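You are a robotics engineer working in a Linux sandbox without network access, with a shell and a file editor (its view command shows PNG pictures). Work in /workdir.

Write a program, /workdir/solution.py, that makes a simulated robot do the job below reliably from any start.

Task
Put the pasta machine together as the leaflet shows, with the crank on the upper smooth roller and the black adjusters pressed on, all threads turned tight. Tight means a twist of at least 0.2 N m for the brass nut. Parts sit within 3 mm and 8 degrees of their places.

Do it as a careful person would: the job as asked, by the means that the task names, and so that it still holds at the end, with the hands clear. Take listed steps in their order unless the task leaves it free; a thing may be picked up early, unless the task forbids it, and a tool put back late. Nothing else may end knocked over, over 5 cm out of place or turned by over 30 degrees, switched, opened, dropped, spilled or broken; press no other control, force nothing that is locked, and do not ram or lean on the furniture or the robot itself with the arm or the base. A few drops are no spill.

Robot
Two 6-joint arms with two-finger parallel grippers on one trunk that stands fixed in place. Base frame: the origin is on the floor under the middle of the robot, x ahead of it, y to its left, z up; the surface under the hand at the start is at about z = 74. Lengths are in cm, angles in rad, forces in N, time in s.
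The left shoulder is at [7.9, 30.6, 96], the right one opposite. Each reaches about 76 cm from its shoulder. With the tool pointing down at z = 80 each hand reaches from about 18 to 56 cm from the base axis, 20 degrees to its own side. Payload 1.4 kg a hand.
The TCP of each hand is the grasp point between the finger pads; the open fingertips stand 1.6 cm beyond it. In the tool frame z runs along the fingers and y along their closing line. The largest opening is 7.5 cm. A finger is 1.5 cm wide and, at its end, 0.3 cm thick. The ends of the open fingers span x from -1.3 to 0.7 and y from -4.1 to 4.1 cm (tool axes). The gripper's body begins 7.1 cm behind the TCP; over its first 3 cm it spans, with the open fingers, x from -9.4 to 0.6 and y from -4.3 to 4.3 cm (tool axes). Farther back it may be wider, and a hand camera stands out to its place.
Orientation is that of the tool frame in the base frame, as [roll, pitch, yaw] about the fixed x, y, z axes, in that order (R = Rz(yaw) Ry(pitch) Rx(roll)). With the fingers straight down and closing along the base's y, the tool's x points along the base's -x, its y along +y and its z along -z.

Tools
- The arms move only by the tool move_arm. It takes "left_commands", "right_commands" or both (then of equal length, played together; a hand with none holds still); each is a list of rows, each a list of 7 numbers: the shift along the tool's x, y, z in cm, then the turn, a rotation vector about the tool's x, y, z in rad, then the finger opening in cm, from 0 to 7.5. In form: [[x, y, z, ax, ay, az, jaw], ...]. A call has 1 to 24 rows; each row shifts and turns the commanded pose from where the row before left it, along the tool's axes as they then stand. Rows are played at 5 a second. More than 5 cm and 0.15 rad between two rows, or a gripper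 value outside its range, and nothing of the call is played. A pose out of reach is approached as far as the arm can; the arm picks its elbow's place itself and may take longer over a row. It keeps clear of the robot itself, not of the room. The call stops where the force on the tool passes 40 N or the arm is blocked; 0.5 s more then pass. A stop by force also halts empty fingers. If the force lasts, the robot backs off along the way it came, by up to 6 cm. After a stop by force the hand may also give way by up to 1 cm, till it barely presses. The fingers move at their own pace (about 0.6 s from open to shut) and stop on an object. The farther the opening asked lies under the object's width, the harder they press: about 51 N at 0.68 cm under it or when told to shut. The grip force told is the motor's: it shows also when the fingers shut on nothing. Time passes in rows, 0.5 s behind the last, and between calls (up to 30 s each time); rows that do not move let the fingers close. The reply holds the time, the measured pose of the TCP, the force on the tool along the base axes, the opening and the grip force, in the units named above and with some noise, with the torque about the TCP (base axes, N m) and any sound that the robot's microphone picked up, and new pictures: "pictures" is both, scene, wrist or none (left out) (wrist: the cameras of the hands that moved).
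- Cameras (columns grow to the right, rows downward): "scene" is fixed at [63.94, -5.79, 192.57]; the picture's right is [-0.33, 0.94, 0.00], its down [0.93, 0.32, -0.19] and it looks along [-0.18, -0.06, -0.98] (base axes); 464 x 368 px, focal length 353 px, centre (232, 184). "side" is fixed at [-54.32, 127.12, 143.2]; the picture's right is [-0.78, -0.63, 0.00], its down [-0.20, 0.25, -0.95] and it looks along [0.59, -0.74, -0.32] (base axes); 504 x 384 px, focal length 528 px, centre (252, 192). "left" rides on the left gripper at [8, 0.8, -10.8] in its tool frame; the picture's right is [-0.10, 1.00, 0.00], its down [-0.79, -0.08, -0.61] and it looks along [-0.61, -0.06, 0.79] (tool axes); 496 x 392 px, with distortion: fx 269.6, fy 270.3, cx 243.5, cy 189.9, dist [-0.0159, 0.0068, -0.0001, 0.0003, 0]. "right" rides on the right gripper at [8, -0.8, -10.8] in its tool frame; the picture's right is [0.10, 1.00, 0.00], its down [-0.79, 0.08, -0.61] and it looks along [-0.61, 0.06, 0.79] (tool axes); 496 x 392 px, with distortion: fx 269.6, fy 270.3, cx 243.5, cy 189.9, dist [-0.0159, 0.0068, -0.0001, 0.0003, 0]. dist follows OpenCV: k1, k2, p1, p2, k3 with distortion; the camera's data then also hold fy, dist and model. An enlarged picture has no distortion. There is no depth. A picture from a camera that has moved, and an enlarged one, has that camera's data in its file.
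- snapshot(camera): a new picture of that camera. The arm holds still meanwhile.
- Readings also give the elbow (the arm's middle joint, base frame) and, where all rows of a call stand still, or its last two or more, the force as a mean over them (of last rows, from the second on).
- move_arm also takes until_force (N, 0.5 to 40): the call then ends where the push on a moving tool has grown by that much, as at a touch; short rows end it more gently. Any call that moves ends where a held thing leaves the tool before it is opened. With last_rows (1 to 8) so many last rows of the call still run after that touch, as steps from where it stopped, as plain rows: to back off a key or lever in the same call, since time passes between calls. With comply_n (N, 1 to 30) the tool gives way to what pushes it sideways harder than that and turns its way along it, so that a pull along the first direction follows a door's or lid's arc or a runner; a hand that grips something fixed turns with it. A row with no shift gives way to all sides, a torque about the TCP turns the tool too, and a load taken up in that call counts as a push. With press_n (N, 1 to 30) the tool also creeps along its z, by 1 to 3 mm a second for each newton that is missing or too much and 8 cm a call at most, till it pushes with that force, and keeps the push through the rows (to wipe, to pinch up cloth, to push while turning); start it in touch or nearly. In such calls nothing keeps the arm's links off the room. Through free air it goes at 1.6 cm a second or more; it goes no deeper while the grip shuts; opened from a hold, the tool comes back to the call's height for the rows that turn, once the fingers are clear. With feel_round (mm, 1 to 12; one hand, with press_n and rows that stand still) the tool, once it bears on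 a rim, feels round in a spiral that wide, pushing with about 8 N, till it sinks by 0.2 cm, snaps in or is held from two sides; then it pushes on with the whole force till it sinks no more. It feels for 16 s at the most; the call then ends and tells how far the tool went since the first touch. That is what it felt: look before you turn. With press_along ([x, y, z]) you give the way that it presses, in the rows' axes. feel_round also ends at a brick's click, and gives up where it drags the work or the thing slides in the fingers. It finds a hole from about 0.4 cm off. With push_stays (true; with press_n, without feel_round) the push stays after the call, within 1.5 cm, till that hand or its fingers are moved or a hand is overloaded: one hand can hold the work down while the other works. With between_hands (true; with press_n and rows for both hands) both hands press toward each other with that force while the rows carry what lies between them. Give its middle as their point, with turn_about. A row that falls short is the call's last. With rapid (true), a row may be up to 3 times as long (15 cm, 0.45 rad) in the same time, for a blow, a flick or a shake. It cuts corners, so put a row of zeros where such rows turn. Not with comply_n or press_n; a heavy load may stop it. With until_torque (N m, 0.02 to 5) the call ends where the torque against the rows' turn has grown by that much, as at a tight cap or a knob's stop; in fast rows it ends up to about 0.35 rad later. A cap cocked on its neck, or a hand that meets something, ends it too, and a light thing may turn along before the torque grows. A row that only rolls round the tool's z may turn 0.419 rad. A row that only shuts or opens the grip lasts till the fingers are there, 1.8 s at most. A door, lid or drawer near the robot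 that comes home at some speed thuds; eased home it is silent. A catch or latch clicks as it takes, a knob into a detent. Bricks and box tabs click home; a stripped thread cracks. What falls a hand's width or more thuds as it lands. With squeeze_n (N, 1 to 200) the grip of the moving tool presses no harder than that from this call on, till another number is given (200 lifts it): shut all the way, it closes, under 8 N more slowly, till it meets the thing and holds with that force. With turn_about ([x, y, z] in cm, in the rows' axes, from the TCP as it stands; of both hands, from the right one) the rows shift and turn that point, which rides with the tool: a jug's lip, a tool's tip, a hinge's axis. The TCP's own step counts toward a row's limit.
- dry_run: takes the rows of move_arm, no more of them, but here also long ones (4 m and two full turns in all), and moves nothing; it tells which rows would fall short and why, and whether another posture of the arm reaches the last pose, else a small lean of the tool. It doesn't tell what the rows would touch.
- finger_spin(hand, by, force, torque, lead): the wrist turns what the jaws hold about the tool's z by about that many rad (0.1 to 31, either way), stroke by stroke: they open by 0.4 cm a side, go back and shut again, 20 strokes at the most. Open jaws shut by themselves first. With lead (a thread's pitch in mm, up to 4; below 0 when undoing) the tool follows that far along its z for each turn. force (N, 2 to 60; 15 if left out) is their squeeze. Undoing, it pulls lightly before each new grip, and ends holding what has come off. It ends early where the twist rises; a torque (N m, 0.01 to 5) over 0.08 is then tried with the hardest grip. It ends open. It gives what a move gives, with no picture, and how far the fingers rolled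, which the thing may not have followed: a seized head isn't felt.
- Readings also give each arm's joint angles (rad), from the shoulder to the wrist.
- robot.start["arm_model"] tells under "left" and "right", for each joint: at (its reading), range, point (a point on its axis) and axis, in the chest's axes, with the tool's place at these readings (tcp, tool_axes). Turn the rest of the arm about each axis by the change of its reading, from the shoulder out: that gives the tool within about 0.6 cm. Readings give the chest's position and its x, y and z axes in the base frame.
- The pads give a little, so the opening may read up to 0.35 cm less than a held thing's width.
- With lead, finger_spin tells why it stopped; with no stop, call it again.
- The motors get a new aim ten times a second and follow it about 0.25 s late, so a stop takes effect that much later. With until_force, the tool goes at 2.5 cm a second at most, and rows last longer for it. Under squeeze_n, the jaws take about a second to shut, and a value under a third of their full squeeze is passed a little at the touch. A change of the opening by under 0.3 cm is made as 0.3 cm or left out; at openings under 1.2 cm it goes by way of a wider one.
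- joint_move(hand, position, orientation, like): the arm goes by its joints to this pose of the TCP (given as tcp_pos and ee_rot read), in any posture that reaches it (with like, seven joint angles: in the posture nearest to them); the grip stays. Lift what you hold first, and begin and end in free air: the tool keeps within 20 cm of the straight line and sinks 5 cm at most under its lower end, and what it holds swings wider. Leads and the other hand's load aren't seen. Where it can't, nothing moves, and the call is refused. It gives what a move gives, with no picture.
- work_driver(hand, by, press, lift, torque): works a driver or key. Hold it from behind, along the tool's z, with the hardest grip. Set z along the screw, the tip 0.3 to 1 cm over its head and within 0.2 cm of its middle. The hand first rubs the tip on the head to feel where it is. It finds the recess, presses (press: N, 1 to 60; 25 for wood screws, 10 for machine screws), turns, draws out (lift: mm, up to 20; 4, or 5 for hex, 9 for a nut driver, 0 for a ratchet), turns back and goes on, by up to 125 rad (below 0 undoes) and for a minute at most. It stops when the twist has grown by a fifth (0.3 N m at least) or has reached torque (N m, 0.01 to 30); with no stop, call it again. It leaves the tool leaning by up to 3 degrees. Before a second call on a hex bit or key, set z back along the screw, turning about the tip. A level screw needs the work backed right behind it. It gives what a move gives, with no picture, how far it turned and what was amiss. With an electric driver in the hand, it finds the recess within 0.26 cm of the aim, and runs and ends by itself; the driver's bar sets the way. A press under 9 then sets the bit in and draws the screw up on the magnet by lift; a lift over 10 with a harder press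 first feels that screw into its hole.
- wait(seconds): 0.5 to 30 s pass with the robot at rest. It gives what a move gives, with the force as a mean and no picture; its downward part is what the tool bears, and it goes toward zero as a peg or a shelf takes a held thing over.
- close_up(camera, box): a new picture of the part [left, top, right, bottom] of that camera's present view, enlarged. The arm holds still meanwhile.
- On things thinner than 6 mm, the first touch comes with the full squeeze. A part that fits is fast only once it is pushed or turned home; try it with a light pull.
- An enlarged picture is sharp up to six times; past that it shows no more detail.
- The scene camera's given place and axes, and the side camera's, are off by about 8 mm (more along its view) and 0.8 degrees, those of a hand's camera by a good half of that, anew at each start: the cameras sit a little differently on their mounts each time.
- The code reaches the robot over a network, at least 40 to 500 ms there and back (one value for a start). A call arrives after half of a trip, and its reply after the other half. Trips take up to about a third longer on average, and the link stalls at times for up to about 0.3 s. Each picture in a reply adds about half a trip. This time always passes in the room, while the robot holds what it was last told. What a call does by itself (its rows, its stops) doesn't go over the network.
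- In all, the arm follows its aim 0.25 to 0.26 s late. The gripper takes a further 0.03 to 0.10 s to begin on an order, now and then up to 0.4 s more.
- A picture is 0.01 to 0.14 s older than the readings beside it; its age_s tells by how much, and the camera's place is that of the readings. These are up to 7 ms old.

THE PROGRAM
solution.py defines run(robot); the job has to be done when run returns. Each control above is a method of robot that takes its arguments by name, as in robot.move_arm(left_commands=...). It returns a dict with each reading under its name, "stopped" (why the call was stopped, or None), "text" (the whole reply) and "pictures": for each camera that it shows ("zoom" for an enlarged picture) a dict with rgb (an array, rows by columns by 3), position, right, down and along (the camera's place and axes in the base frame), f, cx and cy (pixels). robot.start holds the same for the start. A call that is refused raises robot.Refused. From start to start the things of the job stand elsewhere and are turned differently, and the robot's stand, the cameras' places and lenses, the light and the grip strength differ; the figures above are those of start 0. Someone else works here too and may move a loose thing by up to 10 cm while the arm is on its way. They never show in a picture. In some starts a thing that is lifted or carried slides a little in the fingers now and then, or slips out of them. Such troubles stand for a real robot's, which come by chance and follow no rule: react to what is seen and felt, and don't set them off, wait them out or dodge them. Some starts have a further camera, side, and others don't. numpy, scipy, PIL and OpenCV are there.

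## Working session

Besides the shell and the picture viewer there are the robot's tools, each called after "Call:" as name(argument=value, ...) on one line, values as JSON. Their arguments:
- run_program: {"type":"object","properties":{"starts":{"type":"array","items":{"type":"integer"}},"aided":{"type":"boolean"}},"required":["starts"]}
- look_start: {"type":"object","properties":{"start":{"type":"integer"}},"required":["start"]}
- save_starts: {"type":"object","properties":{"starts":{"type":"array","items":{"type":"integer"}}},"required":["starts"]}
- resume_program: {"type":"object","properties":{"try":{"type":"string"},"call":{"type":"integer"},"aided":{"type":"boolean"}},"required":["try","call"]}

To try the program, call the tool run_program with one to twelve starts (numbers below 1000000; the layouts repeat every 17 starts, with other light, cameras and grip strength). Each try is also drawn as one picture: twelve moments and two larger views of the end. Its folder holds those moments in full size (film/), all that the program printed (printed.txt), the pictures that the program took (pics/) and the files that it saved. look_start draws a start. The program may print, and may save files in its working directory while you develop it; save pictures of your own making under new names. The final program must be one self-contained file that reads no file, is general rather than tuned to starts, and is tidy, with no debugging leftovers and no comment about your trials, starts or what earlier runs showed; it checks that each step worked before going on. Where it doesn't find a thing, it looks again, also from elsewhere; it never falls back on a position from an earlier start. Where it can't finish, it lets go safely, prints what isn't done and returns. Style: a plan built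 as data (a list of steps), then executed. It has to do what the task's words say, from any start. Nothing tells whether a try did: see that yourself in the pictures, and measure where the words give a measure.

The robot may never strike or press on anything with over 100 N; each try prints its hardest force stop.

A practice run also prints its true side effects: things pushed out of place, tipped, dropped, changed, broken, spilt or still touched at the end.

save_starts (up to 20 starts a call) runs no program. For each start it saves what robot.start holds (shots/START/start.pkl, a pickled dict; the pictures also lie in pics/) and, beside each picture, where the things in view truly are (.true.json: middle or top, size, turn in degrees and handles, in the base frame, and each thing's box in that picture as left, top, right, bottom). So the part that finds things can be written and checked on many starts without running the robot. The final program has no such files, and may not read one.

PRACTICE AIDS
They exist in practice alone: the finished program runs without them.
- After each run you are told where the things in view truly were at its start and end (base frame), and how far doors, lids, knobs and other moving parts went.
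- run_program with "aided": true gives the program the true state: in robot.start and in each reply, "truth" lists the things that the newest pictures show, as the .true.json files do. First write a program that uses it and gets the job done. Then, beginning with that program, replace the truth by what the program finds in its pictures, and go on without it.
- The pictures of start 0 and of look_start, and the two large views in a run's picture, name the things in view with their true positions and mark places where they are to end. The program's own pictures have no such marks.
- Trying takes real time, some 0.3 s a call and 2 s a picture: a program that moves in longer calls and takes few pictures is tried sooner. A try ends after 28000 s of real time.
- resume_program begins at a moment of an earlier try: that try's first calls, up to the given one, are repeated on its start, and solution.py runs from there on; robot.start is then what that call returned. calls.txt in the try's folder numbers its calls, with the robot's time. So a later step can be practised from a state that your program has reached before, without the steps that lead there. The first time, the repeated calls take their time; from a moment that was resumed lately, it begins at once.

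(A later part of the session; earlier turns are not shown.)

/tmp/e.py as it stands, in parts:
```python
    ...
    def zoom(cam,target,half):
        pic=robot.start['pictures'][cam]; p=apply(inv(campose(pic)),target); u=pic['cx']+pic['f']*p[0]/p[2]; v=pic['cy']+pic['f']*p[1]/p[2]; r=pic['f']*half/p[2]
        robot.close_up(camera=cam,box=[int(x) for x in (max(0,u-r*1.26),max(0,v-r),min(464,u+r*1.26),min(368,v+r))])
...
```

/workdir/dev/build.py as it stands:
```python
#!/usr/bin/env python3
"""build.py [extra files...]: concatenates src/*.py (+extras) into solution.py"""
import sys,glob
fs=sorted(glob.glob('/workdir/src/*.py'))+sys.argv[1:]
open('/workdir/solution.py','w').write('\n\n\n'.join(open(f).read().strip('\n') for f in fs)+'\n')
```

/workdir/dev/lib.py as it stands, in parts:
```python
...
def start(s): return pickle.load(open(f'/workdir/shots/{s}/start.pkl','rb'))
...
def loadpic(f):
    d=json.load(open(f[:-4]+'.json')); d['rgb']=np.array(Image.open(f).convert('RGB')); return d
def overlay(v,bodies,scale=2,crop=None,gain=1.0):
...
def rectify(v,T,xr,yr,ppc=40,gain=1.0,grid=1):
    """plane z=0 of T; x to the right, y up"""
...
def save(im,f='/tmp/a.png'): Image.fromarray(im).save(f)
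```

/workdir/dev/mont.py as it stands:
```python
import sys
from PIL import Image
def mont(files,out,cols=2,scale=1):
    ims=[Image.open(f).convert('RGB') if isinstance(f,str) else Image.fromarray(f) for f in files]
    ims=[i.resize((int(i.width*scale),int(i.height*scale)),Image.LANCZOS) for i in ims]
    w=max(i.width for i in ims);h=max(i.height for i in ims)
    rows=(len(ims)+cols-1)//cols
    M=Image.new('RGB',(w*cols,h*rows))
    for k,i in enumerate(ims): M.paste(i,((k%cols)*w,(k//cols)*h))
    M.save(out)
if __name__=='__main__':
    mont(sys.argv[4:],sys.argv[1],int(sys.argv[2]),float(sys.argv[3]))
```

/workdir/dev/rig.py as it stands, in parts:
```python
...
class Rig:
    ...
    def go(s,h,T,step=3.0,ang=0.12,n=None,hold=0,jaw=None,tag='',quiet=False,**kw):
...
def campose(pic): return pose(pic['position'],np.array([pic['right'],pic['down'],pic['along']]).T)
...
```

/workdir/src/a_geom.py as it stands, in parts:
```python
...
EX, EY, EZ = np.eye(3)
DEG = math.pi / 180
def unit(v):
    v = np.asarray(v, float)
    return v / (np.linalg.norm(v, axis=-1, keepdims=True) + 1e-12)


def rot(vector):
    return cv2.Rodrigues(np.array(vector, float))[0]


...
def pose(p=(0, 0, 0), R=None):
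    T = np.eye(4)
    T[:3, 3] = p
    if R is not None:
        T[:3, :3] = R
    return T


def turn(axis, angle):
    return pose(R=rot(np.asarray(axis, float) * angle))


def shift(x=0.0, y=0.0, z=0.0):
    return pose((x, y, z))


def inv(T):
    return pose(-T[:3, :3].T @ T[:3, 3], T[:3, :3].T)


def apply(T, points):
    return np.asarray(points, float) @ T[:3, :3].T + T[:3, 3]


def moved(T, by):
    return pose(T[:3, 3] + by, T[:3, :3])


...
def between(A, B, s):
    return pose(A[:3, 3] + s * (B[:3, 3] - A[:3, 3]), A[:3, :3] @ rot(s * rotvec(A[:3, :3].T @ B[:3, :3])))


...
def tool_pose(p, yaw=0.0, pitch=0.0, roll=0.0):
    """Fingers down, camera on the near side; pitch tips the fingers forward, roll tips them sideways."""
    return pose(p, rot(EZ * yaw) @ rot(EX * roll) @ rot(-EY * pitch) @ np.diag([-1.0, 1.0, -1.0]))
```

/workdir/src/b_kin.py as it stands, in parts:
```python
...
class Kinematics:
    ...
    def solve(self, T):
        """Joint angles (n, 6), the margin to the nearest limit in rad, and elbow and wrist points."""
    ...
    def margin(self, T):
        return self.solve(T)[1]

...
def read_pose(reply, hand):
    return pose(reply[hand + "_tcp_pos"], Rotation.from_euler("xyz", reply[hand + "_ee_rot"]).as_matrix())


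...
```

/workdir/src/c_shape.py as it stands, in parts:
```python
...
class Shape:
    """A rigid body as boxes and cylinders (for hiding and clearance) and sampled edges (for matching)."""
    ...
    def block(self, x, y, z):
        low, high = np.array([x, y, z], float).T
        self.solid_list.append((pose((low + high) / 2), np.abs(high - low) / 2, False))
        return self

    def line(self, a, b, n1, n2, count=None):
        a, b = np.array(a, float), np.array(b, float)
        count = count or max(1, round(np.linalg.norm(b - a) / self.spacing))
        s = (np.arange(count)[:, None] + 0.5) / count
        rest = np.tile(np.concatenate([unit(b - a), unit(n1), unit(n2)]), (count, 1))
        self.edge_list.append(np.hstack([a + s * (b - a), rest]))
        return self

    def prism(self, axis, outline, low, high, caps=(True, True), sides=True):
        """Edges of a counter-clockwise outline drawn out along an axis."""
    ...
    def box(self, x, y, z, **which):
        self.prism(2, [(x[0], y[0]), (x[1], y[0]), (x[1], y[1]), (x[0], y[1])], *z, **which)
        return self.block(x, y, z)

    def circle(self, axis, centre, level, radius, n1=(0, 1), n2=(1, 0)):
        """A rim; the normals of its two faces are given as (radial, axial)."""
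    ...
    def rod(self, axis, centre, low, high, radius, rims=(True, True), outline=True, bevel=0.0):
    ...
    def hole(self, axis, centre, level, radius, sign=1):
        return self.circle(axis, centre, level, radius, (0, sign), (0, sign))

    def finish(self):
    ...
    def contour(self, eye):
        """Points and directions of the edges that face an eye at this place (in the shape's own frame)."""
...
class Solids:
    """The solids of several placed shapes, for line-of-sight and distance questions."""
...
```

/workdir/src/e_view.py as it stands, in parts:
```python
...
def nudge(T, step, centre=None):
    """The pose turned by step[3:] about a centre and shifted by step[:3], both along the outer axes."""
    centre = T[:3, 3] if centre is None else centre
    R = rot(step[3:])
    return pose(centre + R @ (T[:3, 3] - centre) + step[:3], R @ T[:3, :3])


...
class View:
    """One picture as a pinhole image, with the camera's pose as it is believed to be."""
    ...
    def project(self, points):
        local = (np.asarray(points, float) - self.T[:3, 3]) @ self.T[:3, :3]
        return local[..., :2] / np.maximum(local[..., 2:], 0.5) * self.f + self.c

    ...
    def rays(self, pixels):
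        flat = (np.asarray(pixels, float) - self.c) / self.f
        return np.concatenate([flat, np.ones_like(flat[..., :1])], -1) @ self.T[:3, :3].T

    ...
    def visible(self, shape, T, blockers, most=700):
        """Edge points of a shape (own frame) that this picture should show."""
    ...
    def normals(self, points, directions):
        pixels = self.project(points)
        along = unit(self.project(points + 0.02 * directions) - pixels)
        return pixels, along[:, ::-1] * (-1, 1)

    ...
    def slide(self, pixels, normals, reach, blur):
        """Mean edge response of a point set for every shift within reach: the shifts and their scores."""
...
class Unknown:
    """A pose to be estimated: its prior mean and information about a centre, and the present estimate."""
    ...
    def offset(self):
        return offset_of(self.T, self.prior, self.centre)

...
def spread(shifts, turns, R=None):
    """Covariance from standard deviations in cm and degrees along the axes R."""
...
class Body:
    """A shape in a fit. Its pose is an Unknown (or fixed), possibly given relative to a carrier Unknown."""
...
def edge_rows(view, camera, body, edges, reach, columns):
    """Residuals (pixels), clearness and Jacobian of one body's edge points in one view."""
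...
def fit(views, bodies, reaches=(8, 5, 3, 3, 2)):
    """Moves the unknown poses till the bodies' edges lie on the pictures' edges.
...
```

View /tmp/a.png

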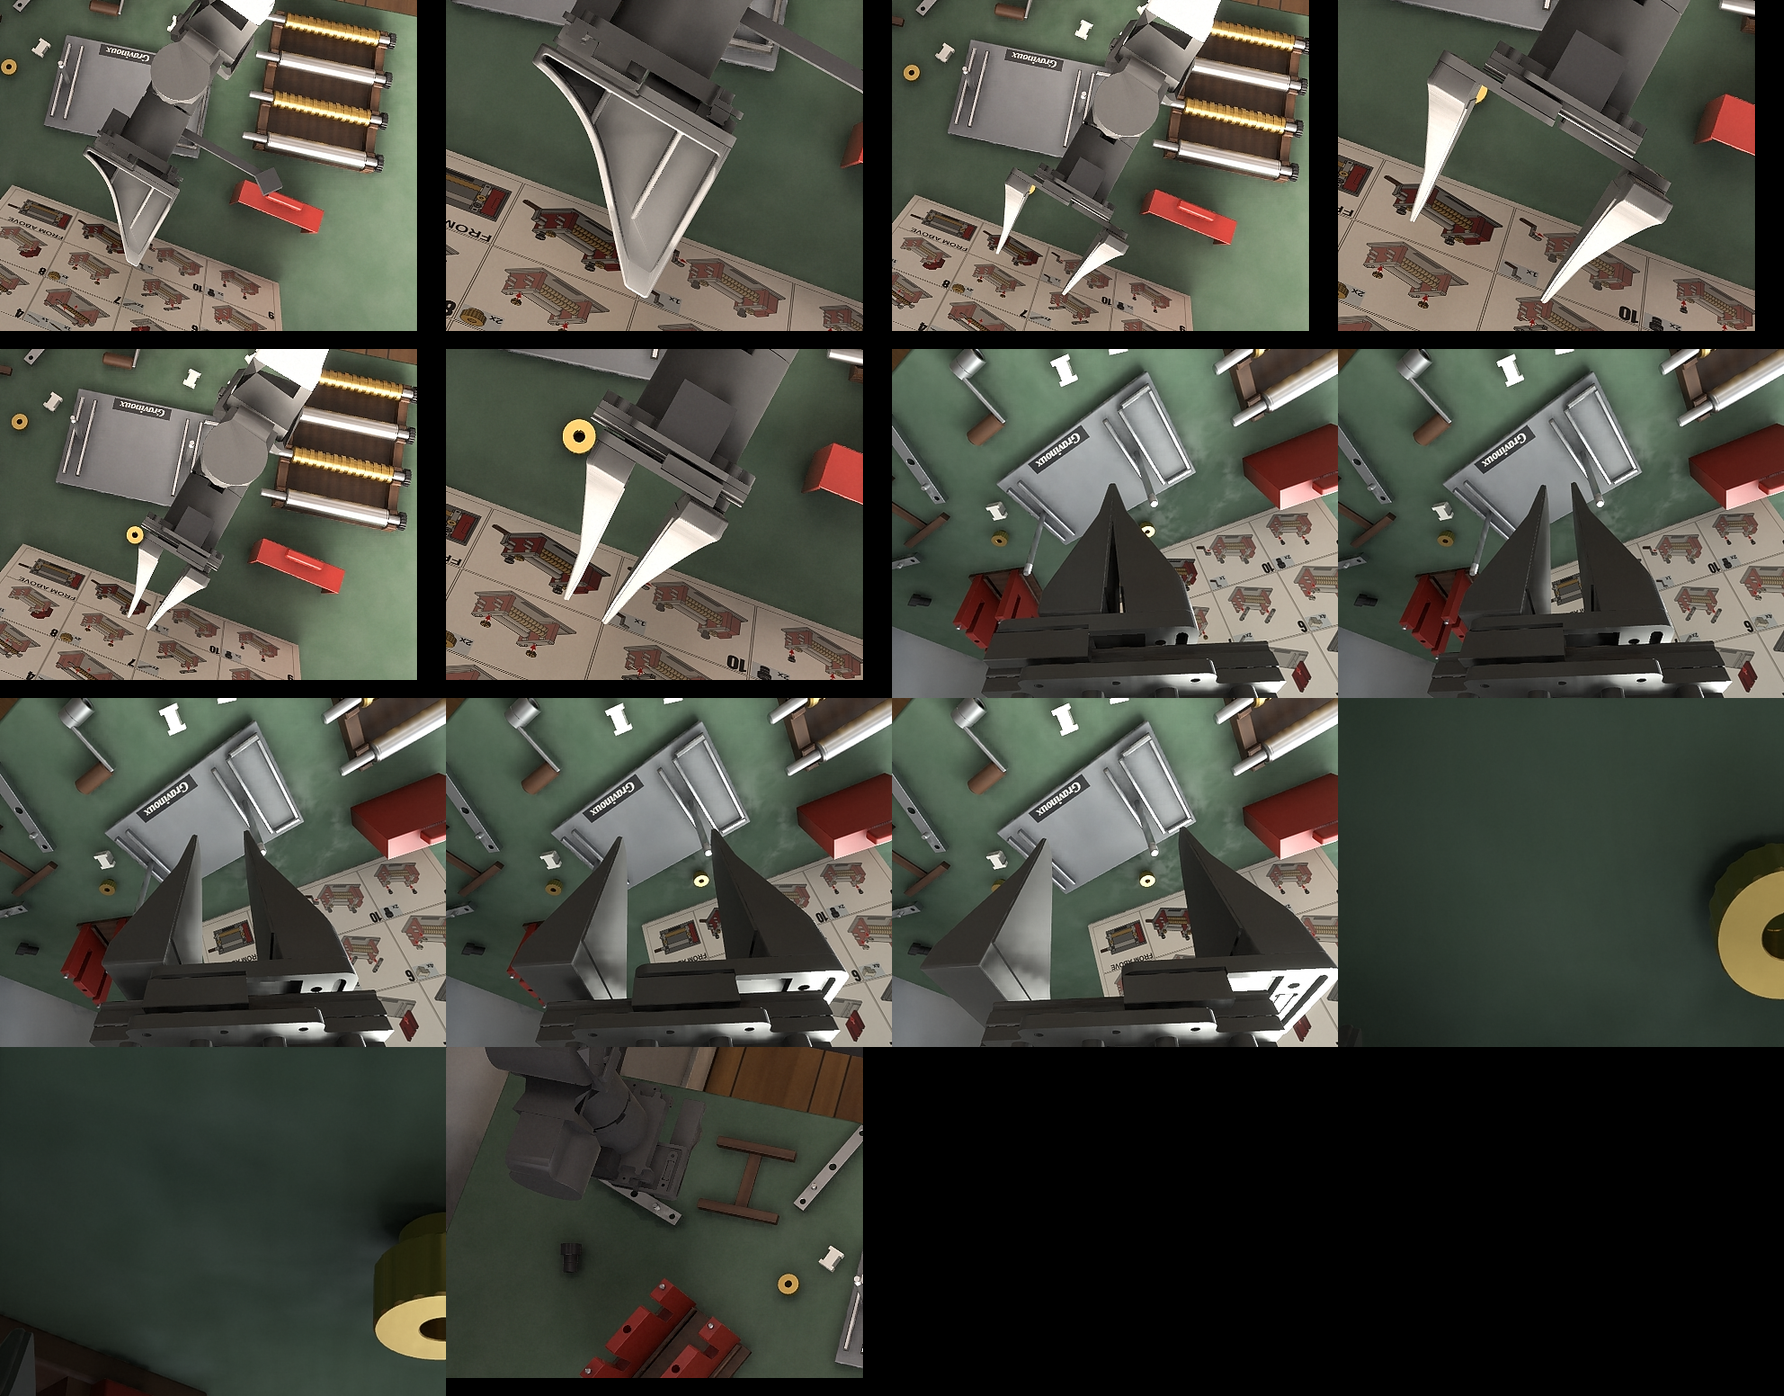

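```bash
cd /workdir/dev; python3 - <<'E'
from lib import *
L=pickle.load(open('../runs/008_start2/log.pkl','rb'))
P='../runs/008_start2/pics/%03d_zoom.png'
T=[read_pose(l[2],'left') for l in L[:3]]
# plane x-z of the tool: right = tool z, up = tool x
XZ=pose(R=np.array([EZ,EX,EY]).T); YZ=pose(R=np.array([EZ,EY,-EX]).T)
for t in T: print(t[:3,:3].T)
a=rectify(View(loadpic(P%3)),T[0]@XZ,(-32,4),(-12,14),24,1.5)
b=rectify(View(loadpic(P%6)),T[1]@shift(x=-2)@YZ,(-32,4),(-8,8),24,1.5)
c=rectify(View(loadpic(P%4)),T[0]@shift(y=4)@XZ,(-12,3),(-11,3),45,1.3)
d=rectify(View(loadpic(P%11)),T[2]@shift(x=-1)@YZ,(-12,3),(-5,3.4),45,1.3)
A=np.vstack([a,b]);Bm=np.vstack([c,d]); h=min(len(A),len(Bm)); save(np.hstack([A[:h],Bm[:h]]))
E
```

```text
[[ 0.322  0.947 -0.009]
 [ 0.064 -0.012  0.998]
 [ 0.945 -0.322 -0.064]]
[[-0.046  0.031 -0.998]
 [ 0.332  0.943  0.014]
 [ 0.942 -0.331 -0.054]]
[[-0.045  0.03  -0.999]
 [ 0.332  0.943  0.013]
 [ 0.942 -0.331 -0.052]]
```

View /tmp/a.png

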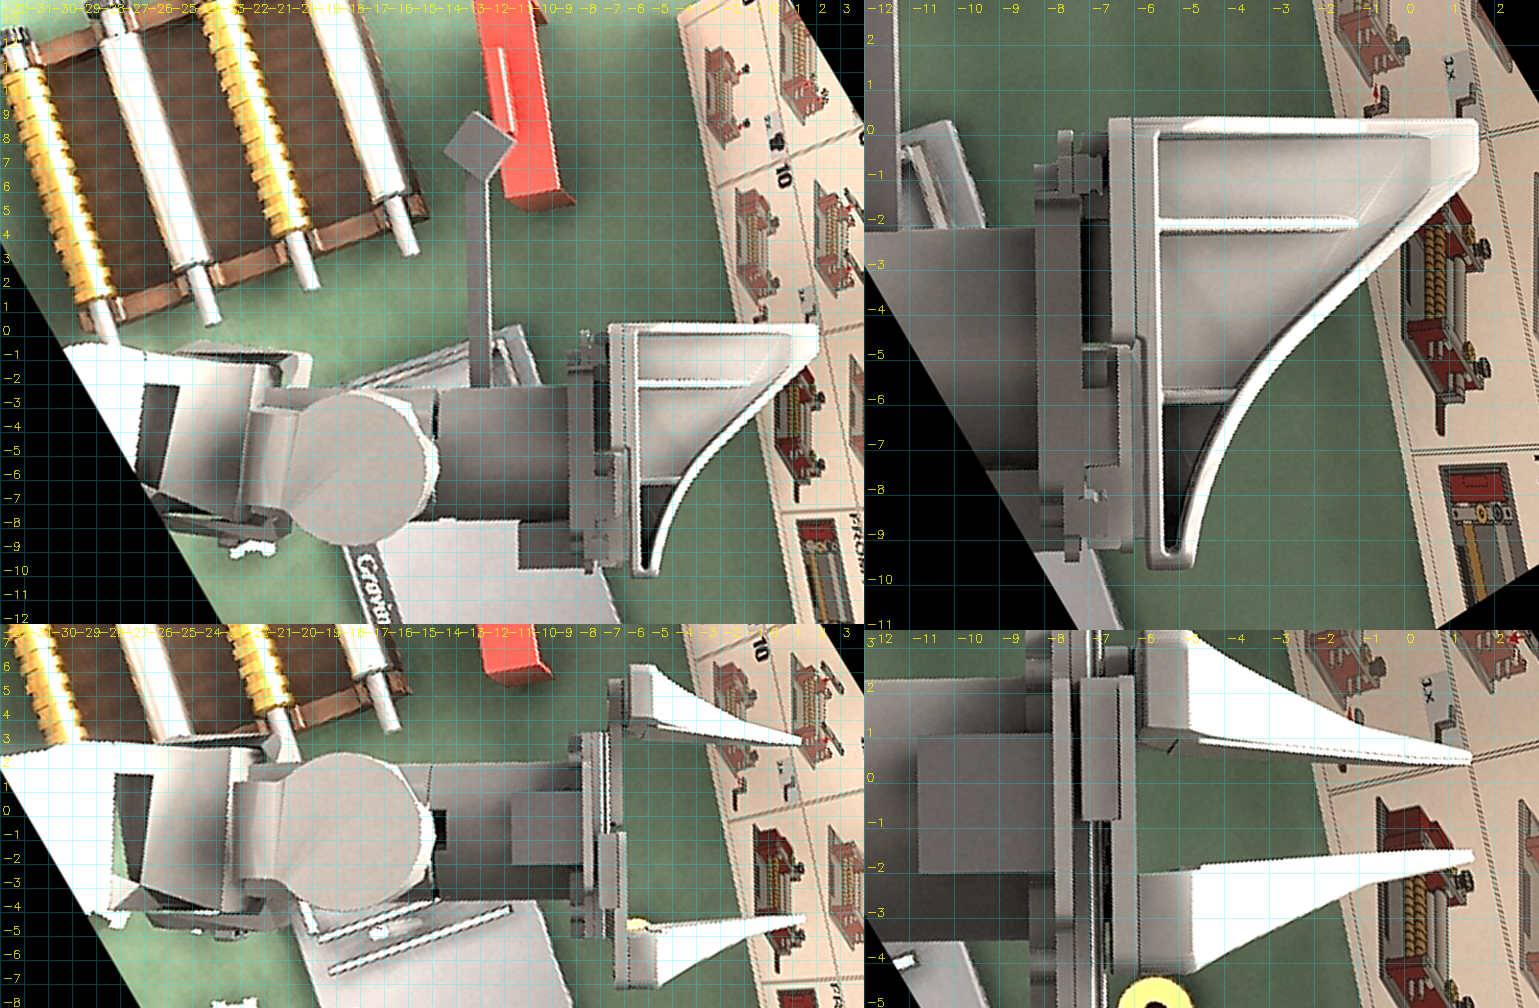

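```bash
cd /workdir; cat > src/d_parts.py <<'E'
# ---------------------------------------------------------------- the parts of the kit

def rail(shape, axis, middle, low, high, foot, top, half, flat):
    """A ridge with a bevelled top that runs along x (axis 0) or y (axis 1)."""
    section = [(middle - half, foot), (middle + half, foot), (middle + half, top - half + flat), (middle + flat, top),
               (middle - flat, top), (middle - half, top - half + flat)]
    for (a, za), normal in ((section[3], 1), (section[4], -1)):
        ends = [(end, a, za) if axis == 0 else (a, end, za) for end in (low + 0.15, high - 0.15)]
        shape.line(*ends, EZ, EZ + normal * (EY if axis == 0 else EX))
    for (a, za), normal in ((section[0], -1), (section[1], 1)):
        ends = [(end, a, za) if axis == 0 else (a, end, za) for end in (low, high)]
        shape.line(*ends, *[normal * (EY if axis == 0 else EX)] * 2)
    for end, sign in ((low + 0.15, -1), (high - 0.15, 1)):
        ends = [(end, a, top) if axis == 0 else (a, end, top) for a in (middle - flat, middle + flat)]
        shape.line(*ends, EZ, sign * (EX if axis == 0 else EY), count=2)
    span = (middle - half, middle + half)
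    return shape.block(*(((low, high), span) if axis == 0 else (span, (low, high))), (foot, top - 0.1))


def base_shape(plate=0.8, ease=0.05, rod=8.3, rod_r=0.4, rod_top=13.25, gauge=1.05, ridge=1.3, half=0.3, flat=0.15, length=6.0,
               outer=-13.35, end_y=6.15, end_top=1.6, end_a=-13.6, end_b=-9.8, label_x=4.5, label_a=-7.15, label_b=-5.35, outer_top=1.6):
    """Origin on the table midway between the rods; x toward the crank, y toward the smooth rollers."""
    s = Shape(0.3).box((-14 + ease, 10.4 - ease), (-7.5 + ease, 7.5 - ease), (ease, plate - ease), caps=(False, True), sides=False)
    s.prism(2, [(-label_x, label_a), (label_x, label_a), (label_x, label_b), (-label_x, label_b)], plate, plate, (False, True), False)
    for side in (-1, 1):
        s.rod(2, (side * rod, 0), plate, rod_top, rod_r, (False, True))
        rail(s, 0, side * end_y, end_a, end_b, plate, end_top, half, flat)
        for off in (-gauge, gauge):
            rail(s, 1, side * rod + off, -length, length, plate, ridge, half, flat)
    return rail(s, 1, outer, -length, length, plate, outer_top, half, flat).finish()


def frame_shape(thick=0.7, wide=6.6, tall=9.6, slot=3.5, gapw=0.65, floor=3.0, pin=5.7, pin_r=0.3, pin_top=10.2, bore=0.47):
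    """Origin at the middle of the lower edge; x across the plate."""
    outline = [(-wide, 0), (wide, 0), (wide, tall)]
    for y in (slot, -slot):
        outline += [(y + gapw, tall), (y + gapw, floor), (y - gapw, floor), (y - gapw, tall)]
    s = Shape(0.2).prism(0, outline + [(-wide, tall)], -thick, thick).hole(2, (0, 0), tall, bore)
    s.block((-thick, thick), (-wide, wide), (0, floor)).block((-thick, thick), (gapw - slot, slot - gapw), (0, tall))
    for side in (-1, 1):
        s.block((-thick, thick), (side * (slot + gapw), side * wide), (0, tall))
        s.rod(2, (0, side * pin), tall, pin_top, pin_r, (False, True))
    return s.finish()


def roller_shape(ribbed, body=7.5, radius=1.3, bevel=0.3, axle=0.6, tip=11.2, gear_a=-10.1, gear_b=-9.25, gear_r=1.3):
    """Origin at the middle of the drum; x toward the plain end."""
    s = Shape(0.2).rod(0, (0, 0), -body, body, radius, bevel=bevel)
    s.rod(0, (0, 0), body, tip, axle, (False, True), bevel=0.1).rod(0, (0, 0), gear_b, -body, axle, (False, False))
    return s.rod(0, (0, 0), gear_a, gear_b, gear_r).finish()


def block_shape(long=1.2, inner=0.8, waist=0.58, wide=0.95, tall=2.0, under=0.9):
    """Origin under the middle; x across the frame that it straddles."""
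    half = [(long, -wide), (long, wide), (inner, wide), (inner, waist)]
    half += [(-x, y) for x, y in half[:1:-1]]
    outline = half + [(-x, -y) for x, y in half]
    s = Shape(0.08).prism(2, outline, under, tall, (False, True), False)
    s.box((-long, long), (-waist, waist), (0, under), caps=(True, False)).block((-long, long), (-waist, waist), (0, tall))
    for side in (-1, 1):
        x = sorted((side * inner, side * long))
        s.box(x, (-wide, wide), (under, tall), caps=(False, False))
        s.line((side * long, -wide, under), (side * long, wide, under), side * EX, -EZ)
    return s.finish()


def bar_shape(wide=0.8, long=6.6, thick=1.2, pin=3.5, pin_r=0.33, pin_top=2.2, bore=0.47, eye=5.7, eye_r=0.36):
    """Origin under the middle hole; the adjuster's pin stands toward +y."""
    s = Shape(0.12).box((-wide, wide), (-long, long), (0, thick)).rod(2, (0, pin), thick, pin_top, pin_r, (False, True))
    for y, radius in ((-eye, eye_r), (0, bore), (eye, eye_r)):
        s.hole(2, (0, y), thick, radius).hole(2, (0, y), 0, radius, -1)
    return s.finish()


def nut_shape(neck=0.8, neck_r=0.8, radius=1.22, tall=1.9, bore=0.42):
    s = Shape(0.08).rod(2, (0, 0), 0, neck, neck_r, (True, False)).rod(2, (0, 0), neck, tall, radius)
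    return s.hole(2, (0, 0), tall, bore).hole(2, (0, 0), 0, bore, -1).finish()


def guard_shape(deep=1.6, wide=5.8, tall=9.2, wall=0.3, grip_a=-1.4, grip_b=-0.3, grip_y=2.5, top=10.8):
    """Origin under the middle; open toward +x."""
    s = Shape(0.2).prism(2, [(-deep, -wide), (deep, -wide), (deep, wide), (-deep, wide)], 0, tall, (False, True))
    s.line((-deep, -wide, 0), (-deep, wide, 0), -EX, -EX)
    s.block((-deep, wall - deep), (-wide, wide), (0, tall)).block((-deep, deep), (-wide, wide), (tall - wall, tall))
    for side in (-1, 1):
        s.block((-deep, deep), (side * (wide - wall), side * wide), (0, tall))
        s.line((-deep, side * wide, 0), (deep, side * wide, 0), side * EY, side * EY)
    return s.box((grip_a, grip_b), (-grip_y, grip_y), (tall, top)).finish()


def adjuster_shape(stem=2.1, stem_r=0.75, radius=1.15, tall=3.5):
    """Origin at the mouth of the socket; z toward the knob."""
    return Shape(0.08).rod(2, (0, 0), 0, stem, stem_r, (True, False)).rod(2, (0, 0), stem, tall, radius).finish()


def crank_shape(hub=3.2, hub_r=1.0, bore=0.65, seam=2.1, arm=2.7, arm_w=0.6, throw=5.55, over=6.2, grip_r=0.95, end=8.0):
    """Origin at the mouth of the socket; x along the axle, the arm toward -z."""
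    s = Shape(0.12).rod(0, (0, 0), 0, hub, hub_r).hole(0, (0, 0), 0, bore, -1).circle(0, (0, 0), seam, hub_r, (1, 0))
    s.box((arm, hub), (-arm_w, arm_w), (-over, -0.8))
    return s.rod(0, (0, -throw), hub, end, grip_r, bevel=0.2).finish()
E
cat >> dev/lib.py <<'E'
import inspect
from scipy.spatial import cKDTree
pz=lambda x,y,z,a: pose((x,y,z),rot(EZ*a*DEG))
def coarse(v,bodies,reach=130,blur=5,rolls=(-4,-2,0,2,4),depths=(-1.5,0,1.5),top=5,sd=(1,3)):
    T0=v.T; c=[]; bl=Solids((b.shape,b.T) for b in bodies)
    for ro in rolls:
        for dz in depths:
            v.T=T0@pose((0,0,dz),rot(EZ*ro*DEG)); P=[];N=[]
            for b in bodies:
                e=v.visible(b.shape,b.T,bl,150); p,n=v.normals(apply(b.T,e[:,:3]),e[:,3:]@b.T[:3,:3].T); P.append(p);N.append(n)
            sh,sc=v.slide(np.vstack(P),np.vstack(N),reach,blur); k=sc.argmax(); m=np.vstack(P).mean(0)
            a,b_=unit(v.rays(m)),unit(v.rays(m+sh[k])); c.append((sc[k],nudge(v.T,np.r_[0,0,0,np.cross(b_,a)])))
    best=None
    for s,T in sorted(c,key=lambda x:-x[0])[:top]:
        v.T=T; cam=Unknown(T0,spread(*sd)); cam.T=T; fit([(v,cam)],bodies,(12,8,6,4,3,3,2)); su=np.mean([b.support for b in bodies])
        if best is None or su>best[0]: best=(su,cam)
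    v.T=best[1].T; return best
def dimfit(make,items,free=None,fixed=(),iters=8,sd=0.3,init={},**kw):
    """items: (view,cam,T)"""
    th={k:p.default for k,p in inspect.signature(make).parameters.items() if isinstance(p.default,float)}; th.update(init)
    free=[k for k in (free or th) if k not in fixed]; th0=dict(th)
    for it in range(iters):
        S=make(**th,**kw); SS=[make(**{**th,k:th[k]+1e-4},**kw) for k in free]; n=len(free); N=n+6*len(items)
        H=np.zeros((N,N)); g=np.zeros(N); H[:n,:n]=np.eye(n)/sd**2; g[:n]=-np.array([th[k]-th0[k] for k in free])/sd**2
        reach=[10,8,8,6,5,4,3,3,3,3,3,3][it]
        for i,(v,cam,T) in enumerate(items):
            b=Body(S,T); e=v.visible(S,T,Solids([(S,T)]),2000); eye=apply(inv(T),v.T[:3,3])
            r,c,J=edge_rows(v,cam,b,e,reach,[cam]); px,nr=v.normals(apply(T,e[:,:3]),e[:,3:]@T[:3,:3].T)
            A=np.zeros((len(e),N)); A[:,n+6*i:n+6*i+6]=J
            for j,S2 in enumerate(SS):
                c2=S2.contour(eye); d,ix=cKDTree(c2).query(e); A[:,j]=((v.project(apply(T,c2[ix,:3]))-px)*nr).sum(1)/1e-4*(d<1e-3)
            w=c/(1+(r/(reach*.5))**2)**2/4; H+=A.T@(A*w[:,None]); g+=A.T@(w*r); s=slice(n+6*i,n+6*i+6); H[s,s]+=cam.info; g[s]-=cam.info@cam.offset
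        st=np.linalg.solve(H,g); cov=np.linalg.inv(H)
        for j,k in enumerate(free): th[k]+=st[j]
        for i,(v,cam,T) in enumerate(items): cam.T=nudge(cam.T,st[n+6*i:n+6*i+6],cam.pivot); v.T=cam.T
    print(make.__name__,', '.join('%s=%.2f(%.0f)'%(k,th[k],100*cov[j,j]**.5) for j,k in enumerate(free)))
    return make(**th,**kw)
E
cd dev; cat > /tmp/d.py <<'E'
from lib import *
Z=sorted(glob.glob('../runs/007_start2/pics/*zoom.png'))
def do(make,lst,out,fixed=(),gain=1.3,**kw):
    items=[]
    for i,T in lst:
        v=View(loadpic(Z[i] if isinstance(i,int) else i)); su,cam=coarse(v,[Body(make(**kw),T)]); print(i,'%.2f'%su,cam.offset[:3],cam.offset[3:]/DEG); items.append((v,cam,T))
    S=dimfit(make,items,fixed=fixed,**kw)
    out+= [overlay(v,[Body(S,T)],1,gain=gain) for v,c,T in items]
out=[]
B=pz(45.5,2.8,74,-90)@shift(1.8)
do(base_shape,[(0,B),(1,B),(18,B),('../runs/002_start0/pics/005_zoom.png',pz(49.6,-5.1,74,-90)@shift(1.8))],out,fixed=['rod'])
do(frame_shape,[(12,pz(55.3,-30.5,74.8,-115)),(13,pz(55.3,-30.5,74.8,-115))],out,fixed=['pin'],gain=2.5)
do(bar_shape,[(14,pz(29.6,-15.5,74,-116)),(15,pz(29.6,-15.5,74,-116))],out,fixed=['eye'])
do(block_shape,[(2,pz(33.7,13.7,74,-24)),(3,pz(27.6,16.7,74,135)),(17,pz(41.1,-12.7,74,-22))],out,fixed=['long'])
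do(guard_shape,[(i,pz(58,26.8,74,-10)) for i in (9,10,11)],out,fixed=['wide'])
C=pz(29.5,-2.8,75,-91)@turn(EX,90*DEG)@shift(-4,0,2.75)
do(crank_shape,[(4,C),(16,C)],out,fixed=['end'],gain=2)
mont(out,'/tmp/a.png',4,1)
E
PYTHONPATH=. python3 /tmp/d.py
```

```text
Traceback (most recent call last):
  File "/tmp/d.py", line 1, in <module>
    from lib import *
  File "/workdir/dev/lib.py", line 3, in <module>
    exec(compile(open(_f).read(),_f,'exec'),globals())
    ~~~~^^^^^^^^^^^^^^^^^^^^^^^^^^^^^^^^^^^^^^^^^^^^^^
  File "/workdir/src/a_geom.py", line 5, in <module>
    import cv2
ModuleNotFoundError: No module named 'cv2'
```

View /tmp/a.png

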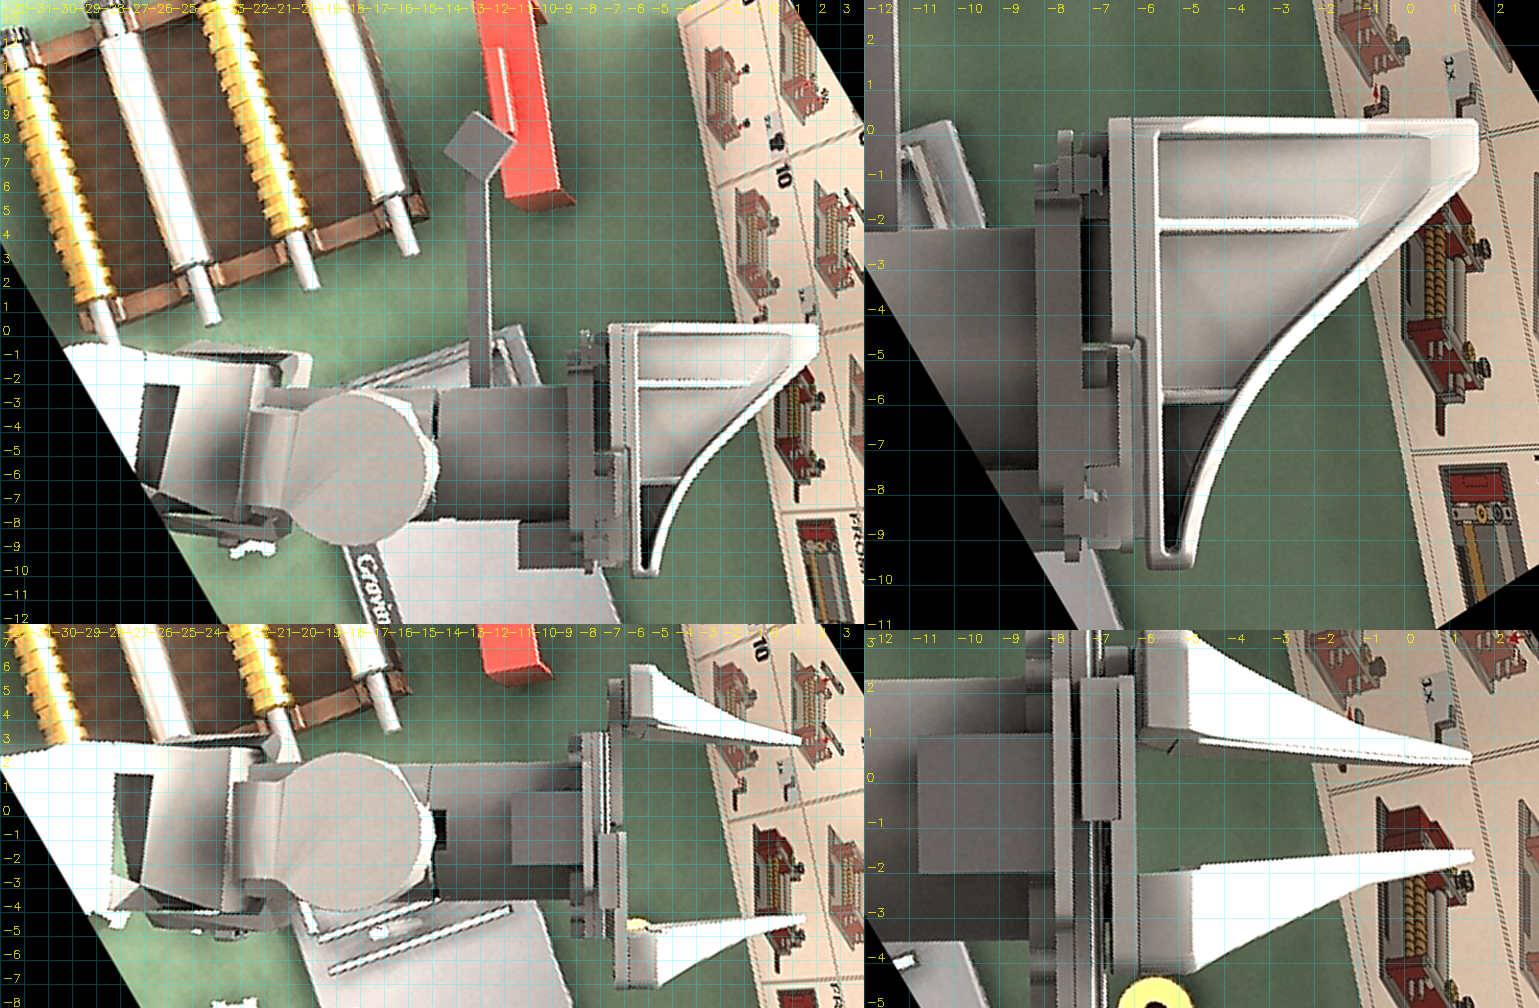

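```bash
cd /workdir/dev; python3 - < /tmp/d.py
```

```text
0 0.71 [ 0.109 -0.67  -0.826] [1.857 0.327 2.244]
1 0.72 [-0.122 -0.981 -0.56 ] [2.278 0.994 1.921]
18 0.85 [ 0.797 -1.016 -0.657] [-1.413  2.355  1.271]
../runs/002_start0/pics/005_zoom.png 0.88 [-0.447  0.27  -1.321] [ 0.426  0.083 -0.577]
base_shape plate=0.82(13), ease=0.02(1), rod_r=0.39(1), rod_top=13.42(14), gauge=1.05(1), ridge=1.50(13), half=0.17(1), flat=0.17(0), length=6.15(3), outer=-13.31(1), end_y=6.19(2), end_top=1.59(13), end_a=-13.61(4), end_b=-9.69(7), label_x=4.53(3), label_a=-7.13(2), label_b=-5.34(2), outer_top=1.44(14)
12 0.87 [-0.68  -0.873  0.226] [0.01  1.065 2.252]
13 0.83 [ 0.27  -0.7   -0.085] [ 0.206 -0.109  1.544]
frame_shape thick=0.70(1), wide=6.55(2), tall=9.61(7), slot=3.49(1), gapw=0.66(1), floor=3.72(5), pin_r=0.31(1), pin_top=10.24(8), bore=0.42(2)
14 0.97 [-0.03  -0.541  0.342] [-0.582  0.958  0.764]
15 0.91 [-0.076 -0.554  0.169] [-1.7   -0.1    0.376]
bar_shape wide=0.79(1), long=6.58(2), thick=1.14(2), pin=3.51(3), pin_r=0.29(2), pin_top=2.18(5), bore=0.44(2), eye_r=0.33(1)
2 0.70 [ 0.549 -0.095 -0.645] [ 0.831 -0.116  1.44 ]
3 0.71 [ 0.531 -0.576 -0.297] [1.646 1.193 2.135]
17 0.71 [-0.412 -0.673 -0.28 ] [-1.284  1.456  0.929]
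block_shape inner=0.73(1), waist=0.60(1), wide=0.95(1), tall=1.95(5), under=0.95(4)
9 0.84 [ 0.962 -0.224  0.582] [-0.255  2.903  1.545]
10 0.86 [ 0.05  -1.333  0.364] [1.575 2.932 1.84 ]
11 0.90 [ 1.01   0.48  -0.143] [0.824 1.46  1.686]
guard_shape deep=1.58(1), tall=9.03(4), wall=0.30(30), grip_a=-1.29(1), grip_b=-0.39(2), grip_y=2.47(2), top=10.85(4)
4 0.82 [ 0.29  -0.169 -0.031] [2.5   1.502 2.188]
16 0.77 [ 0.762 -1.12  -0.171] [-0.601  0.534  1.356]
crank_shape hub=3.24(2), hub_r=0.99(1), bore=0.77(2), seam=2.07(3), arm=2.65(2), arm_w=0.60(1), throw=5.60(5), over=6.28(5), grip_r=1.00(1)
```

View /tmp/a.png

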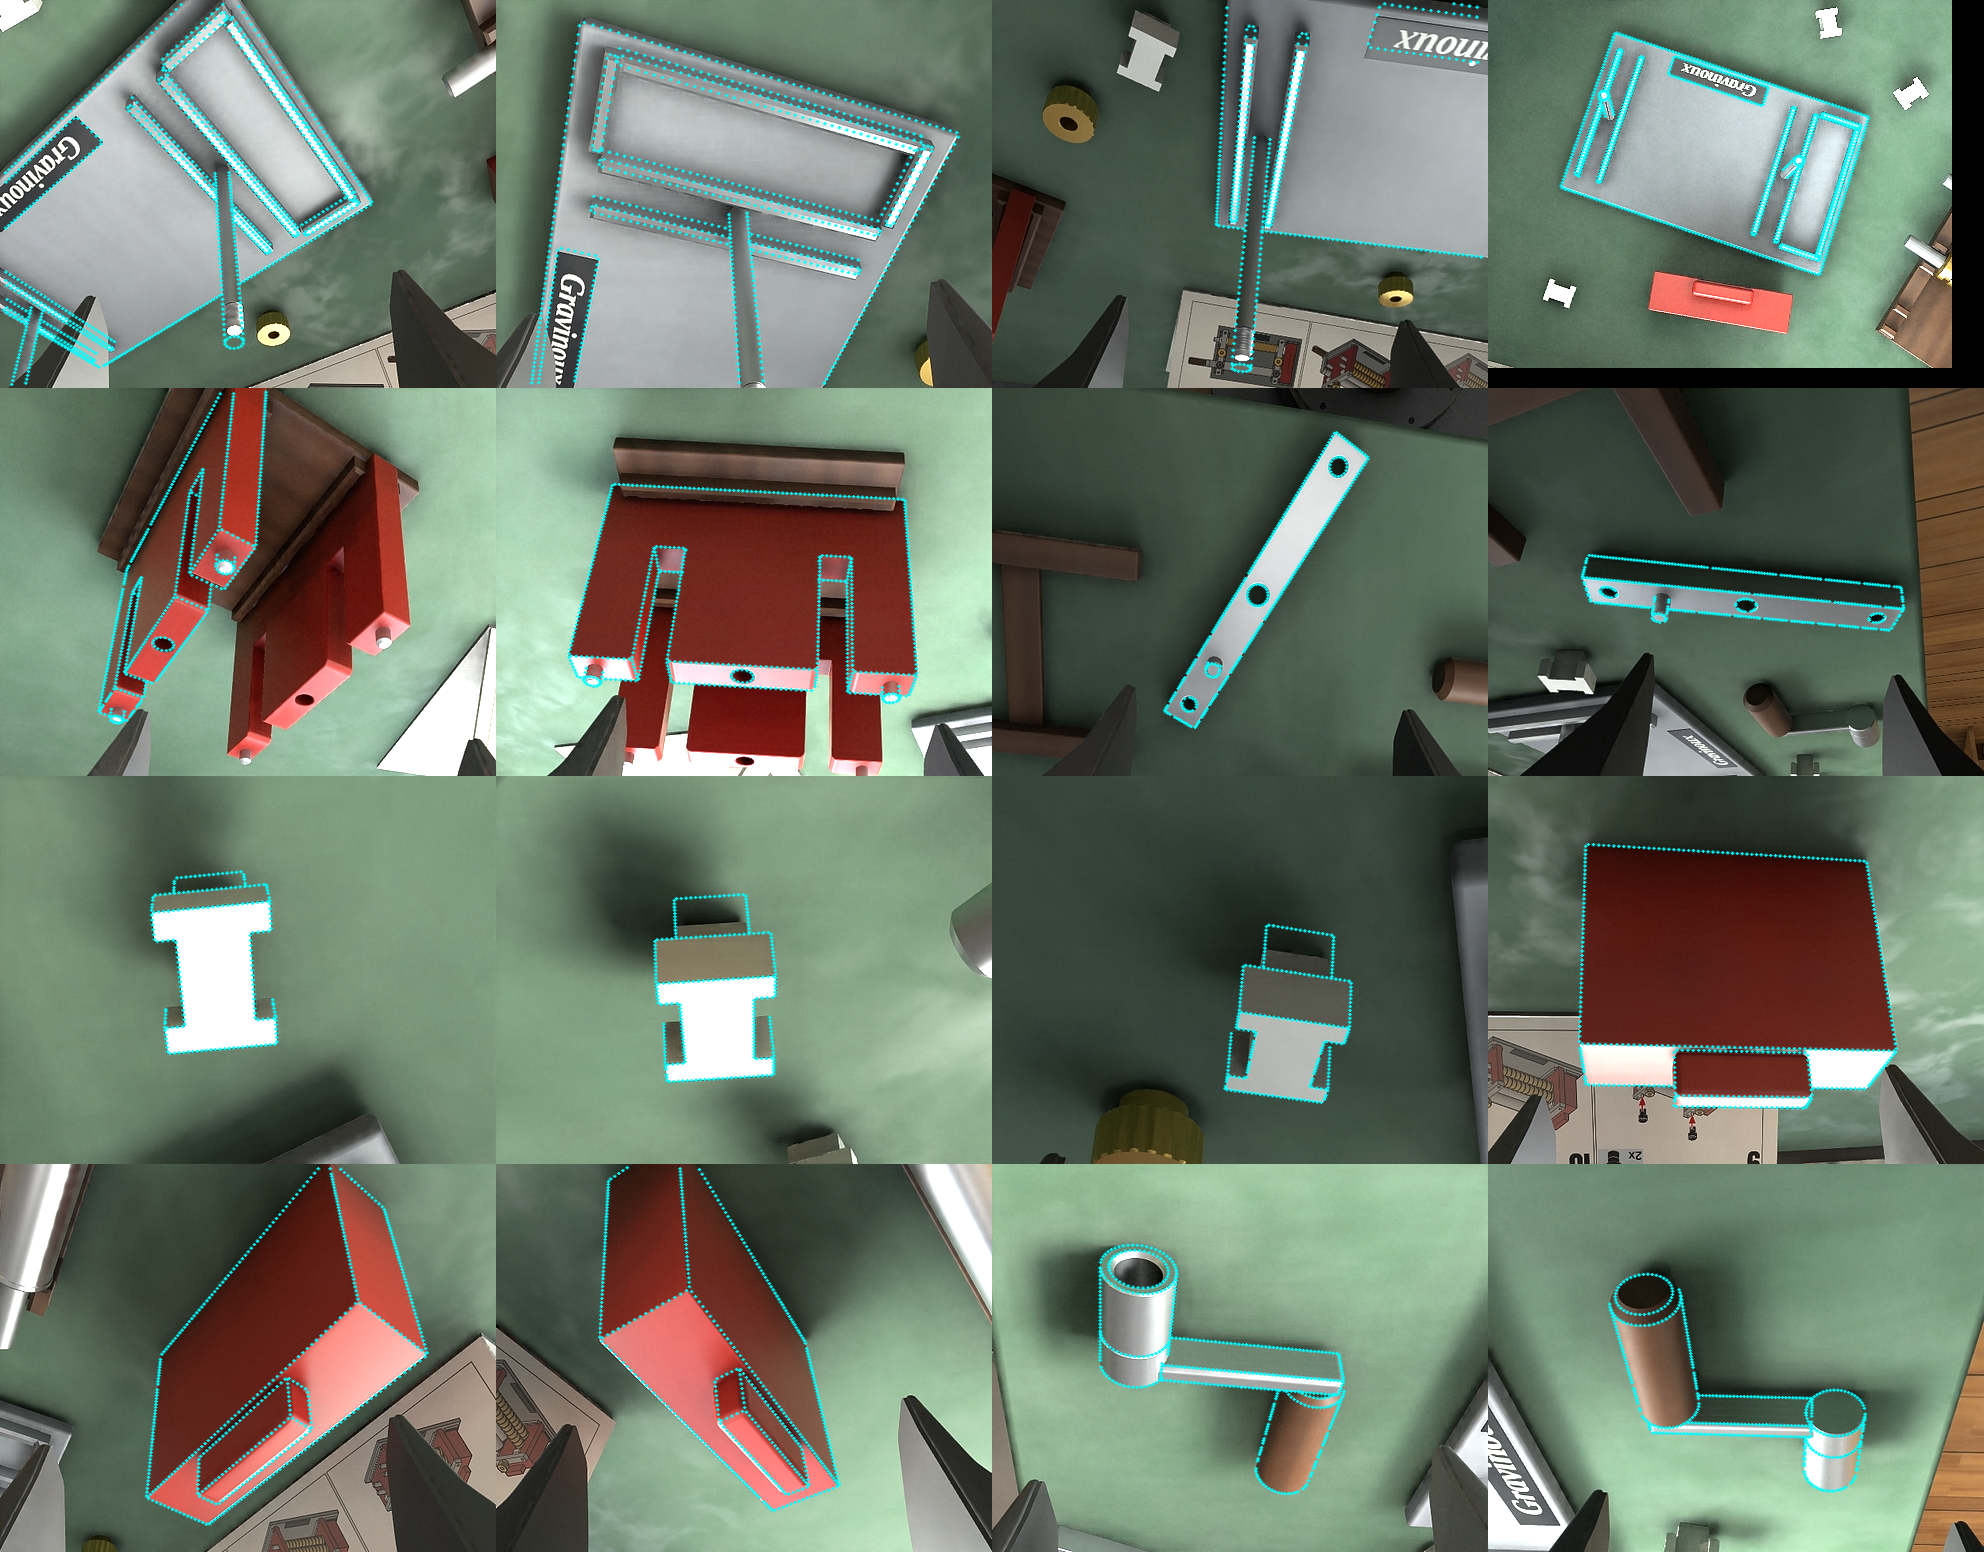

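```bash
cd /workdir; cat > /tmp/e.py <<'E'
def run(robot):
    g=Rig(robot); t0=time.time(); rng=np.random.default_rng(1)
    B=np.array([45.5,1,76])
    for h,o in (('left','right'),('right','left')):
        sg=1 if h=='left' else -1
        g.go(o,tool_pose((25,-40*sg,100)),quiet=True)
        Tc=inv(read_pose(robot.start,h))@campose(robot.start['pictures'][h]); n=0
        while n<20:
            yaw=rng.uniform(-90,50)*sg; R=tool_pose((0,0,0),yaw*DEG,rng.uniform(-15,60)*DEG,rng.uniform(-25,25)*DEG)[:3,:3]
            a=rng.uniform(12,24)*DEG; b=rng.uniform(-12,12)*DEG; d=R@unit([-math.sin(a),b,math.cos(a)])
            T=pose(B-rng.uniform(26,40)*d-R@Tc[:3,3],R)
            if T[2,3]<92 or T[0,3]<20 or (T@Tc)[2,3]<93 or g.kin[h].margin([between(g.cmd[h],T,s) for s in np.linspace(.1,1,10)]).min()<.1: continue
            g.go(h,T,hold=4,quiet=True,step=4,ang=.14); robot.close_up(camera=h,box=[60,0,436,290]); n+=1; g.log[-1][2]['pic']=True
    h='right'
    for p,pitch in (((33,-28),0),((36,-29),40)):
        T=tool_pose((*p,84),0,pitch*DEG); g.go(h,T,jaw=0,hold=3)
        for z in (78,76,75,74,72,70,68,66,70,74,78,84): g.go(h,tool_pose((*p,z),0,pitch*DEG),hold=3,tag='press%d'%z)
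    g.go(h,tool_pose((35,-28,92)))
    T=tool_pose((45.5,-11.5,84),90*DEG,10*DEG); g.go(h,moved(T,(0,0,8))); g.go(h,moved(T,(0,0,-6)),hold=3)
    for y in (1,2,3,4,5,6,7,8,9,10,3): g.go(h,moved(T,(0,y,-6)),hold=3,tag='push%d'%y)
    g.go(h,moved(T,(0,-2,-6)));g.go(h,moved(T,(0,-4,10)))
    print(time.time()-t0); g.save()
E
python3 dev/build.py dev/rig.py /tmp/e.py
```

```text
(no output)
```

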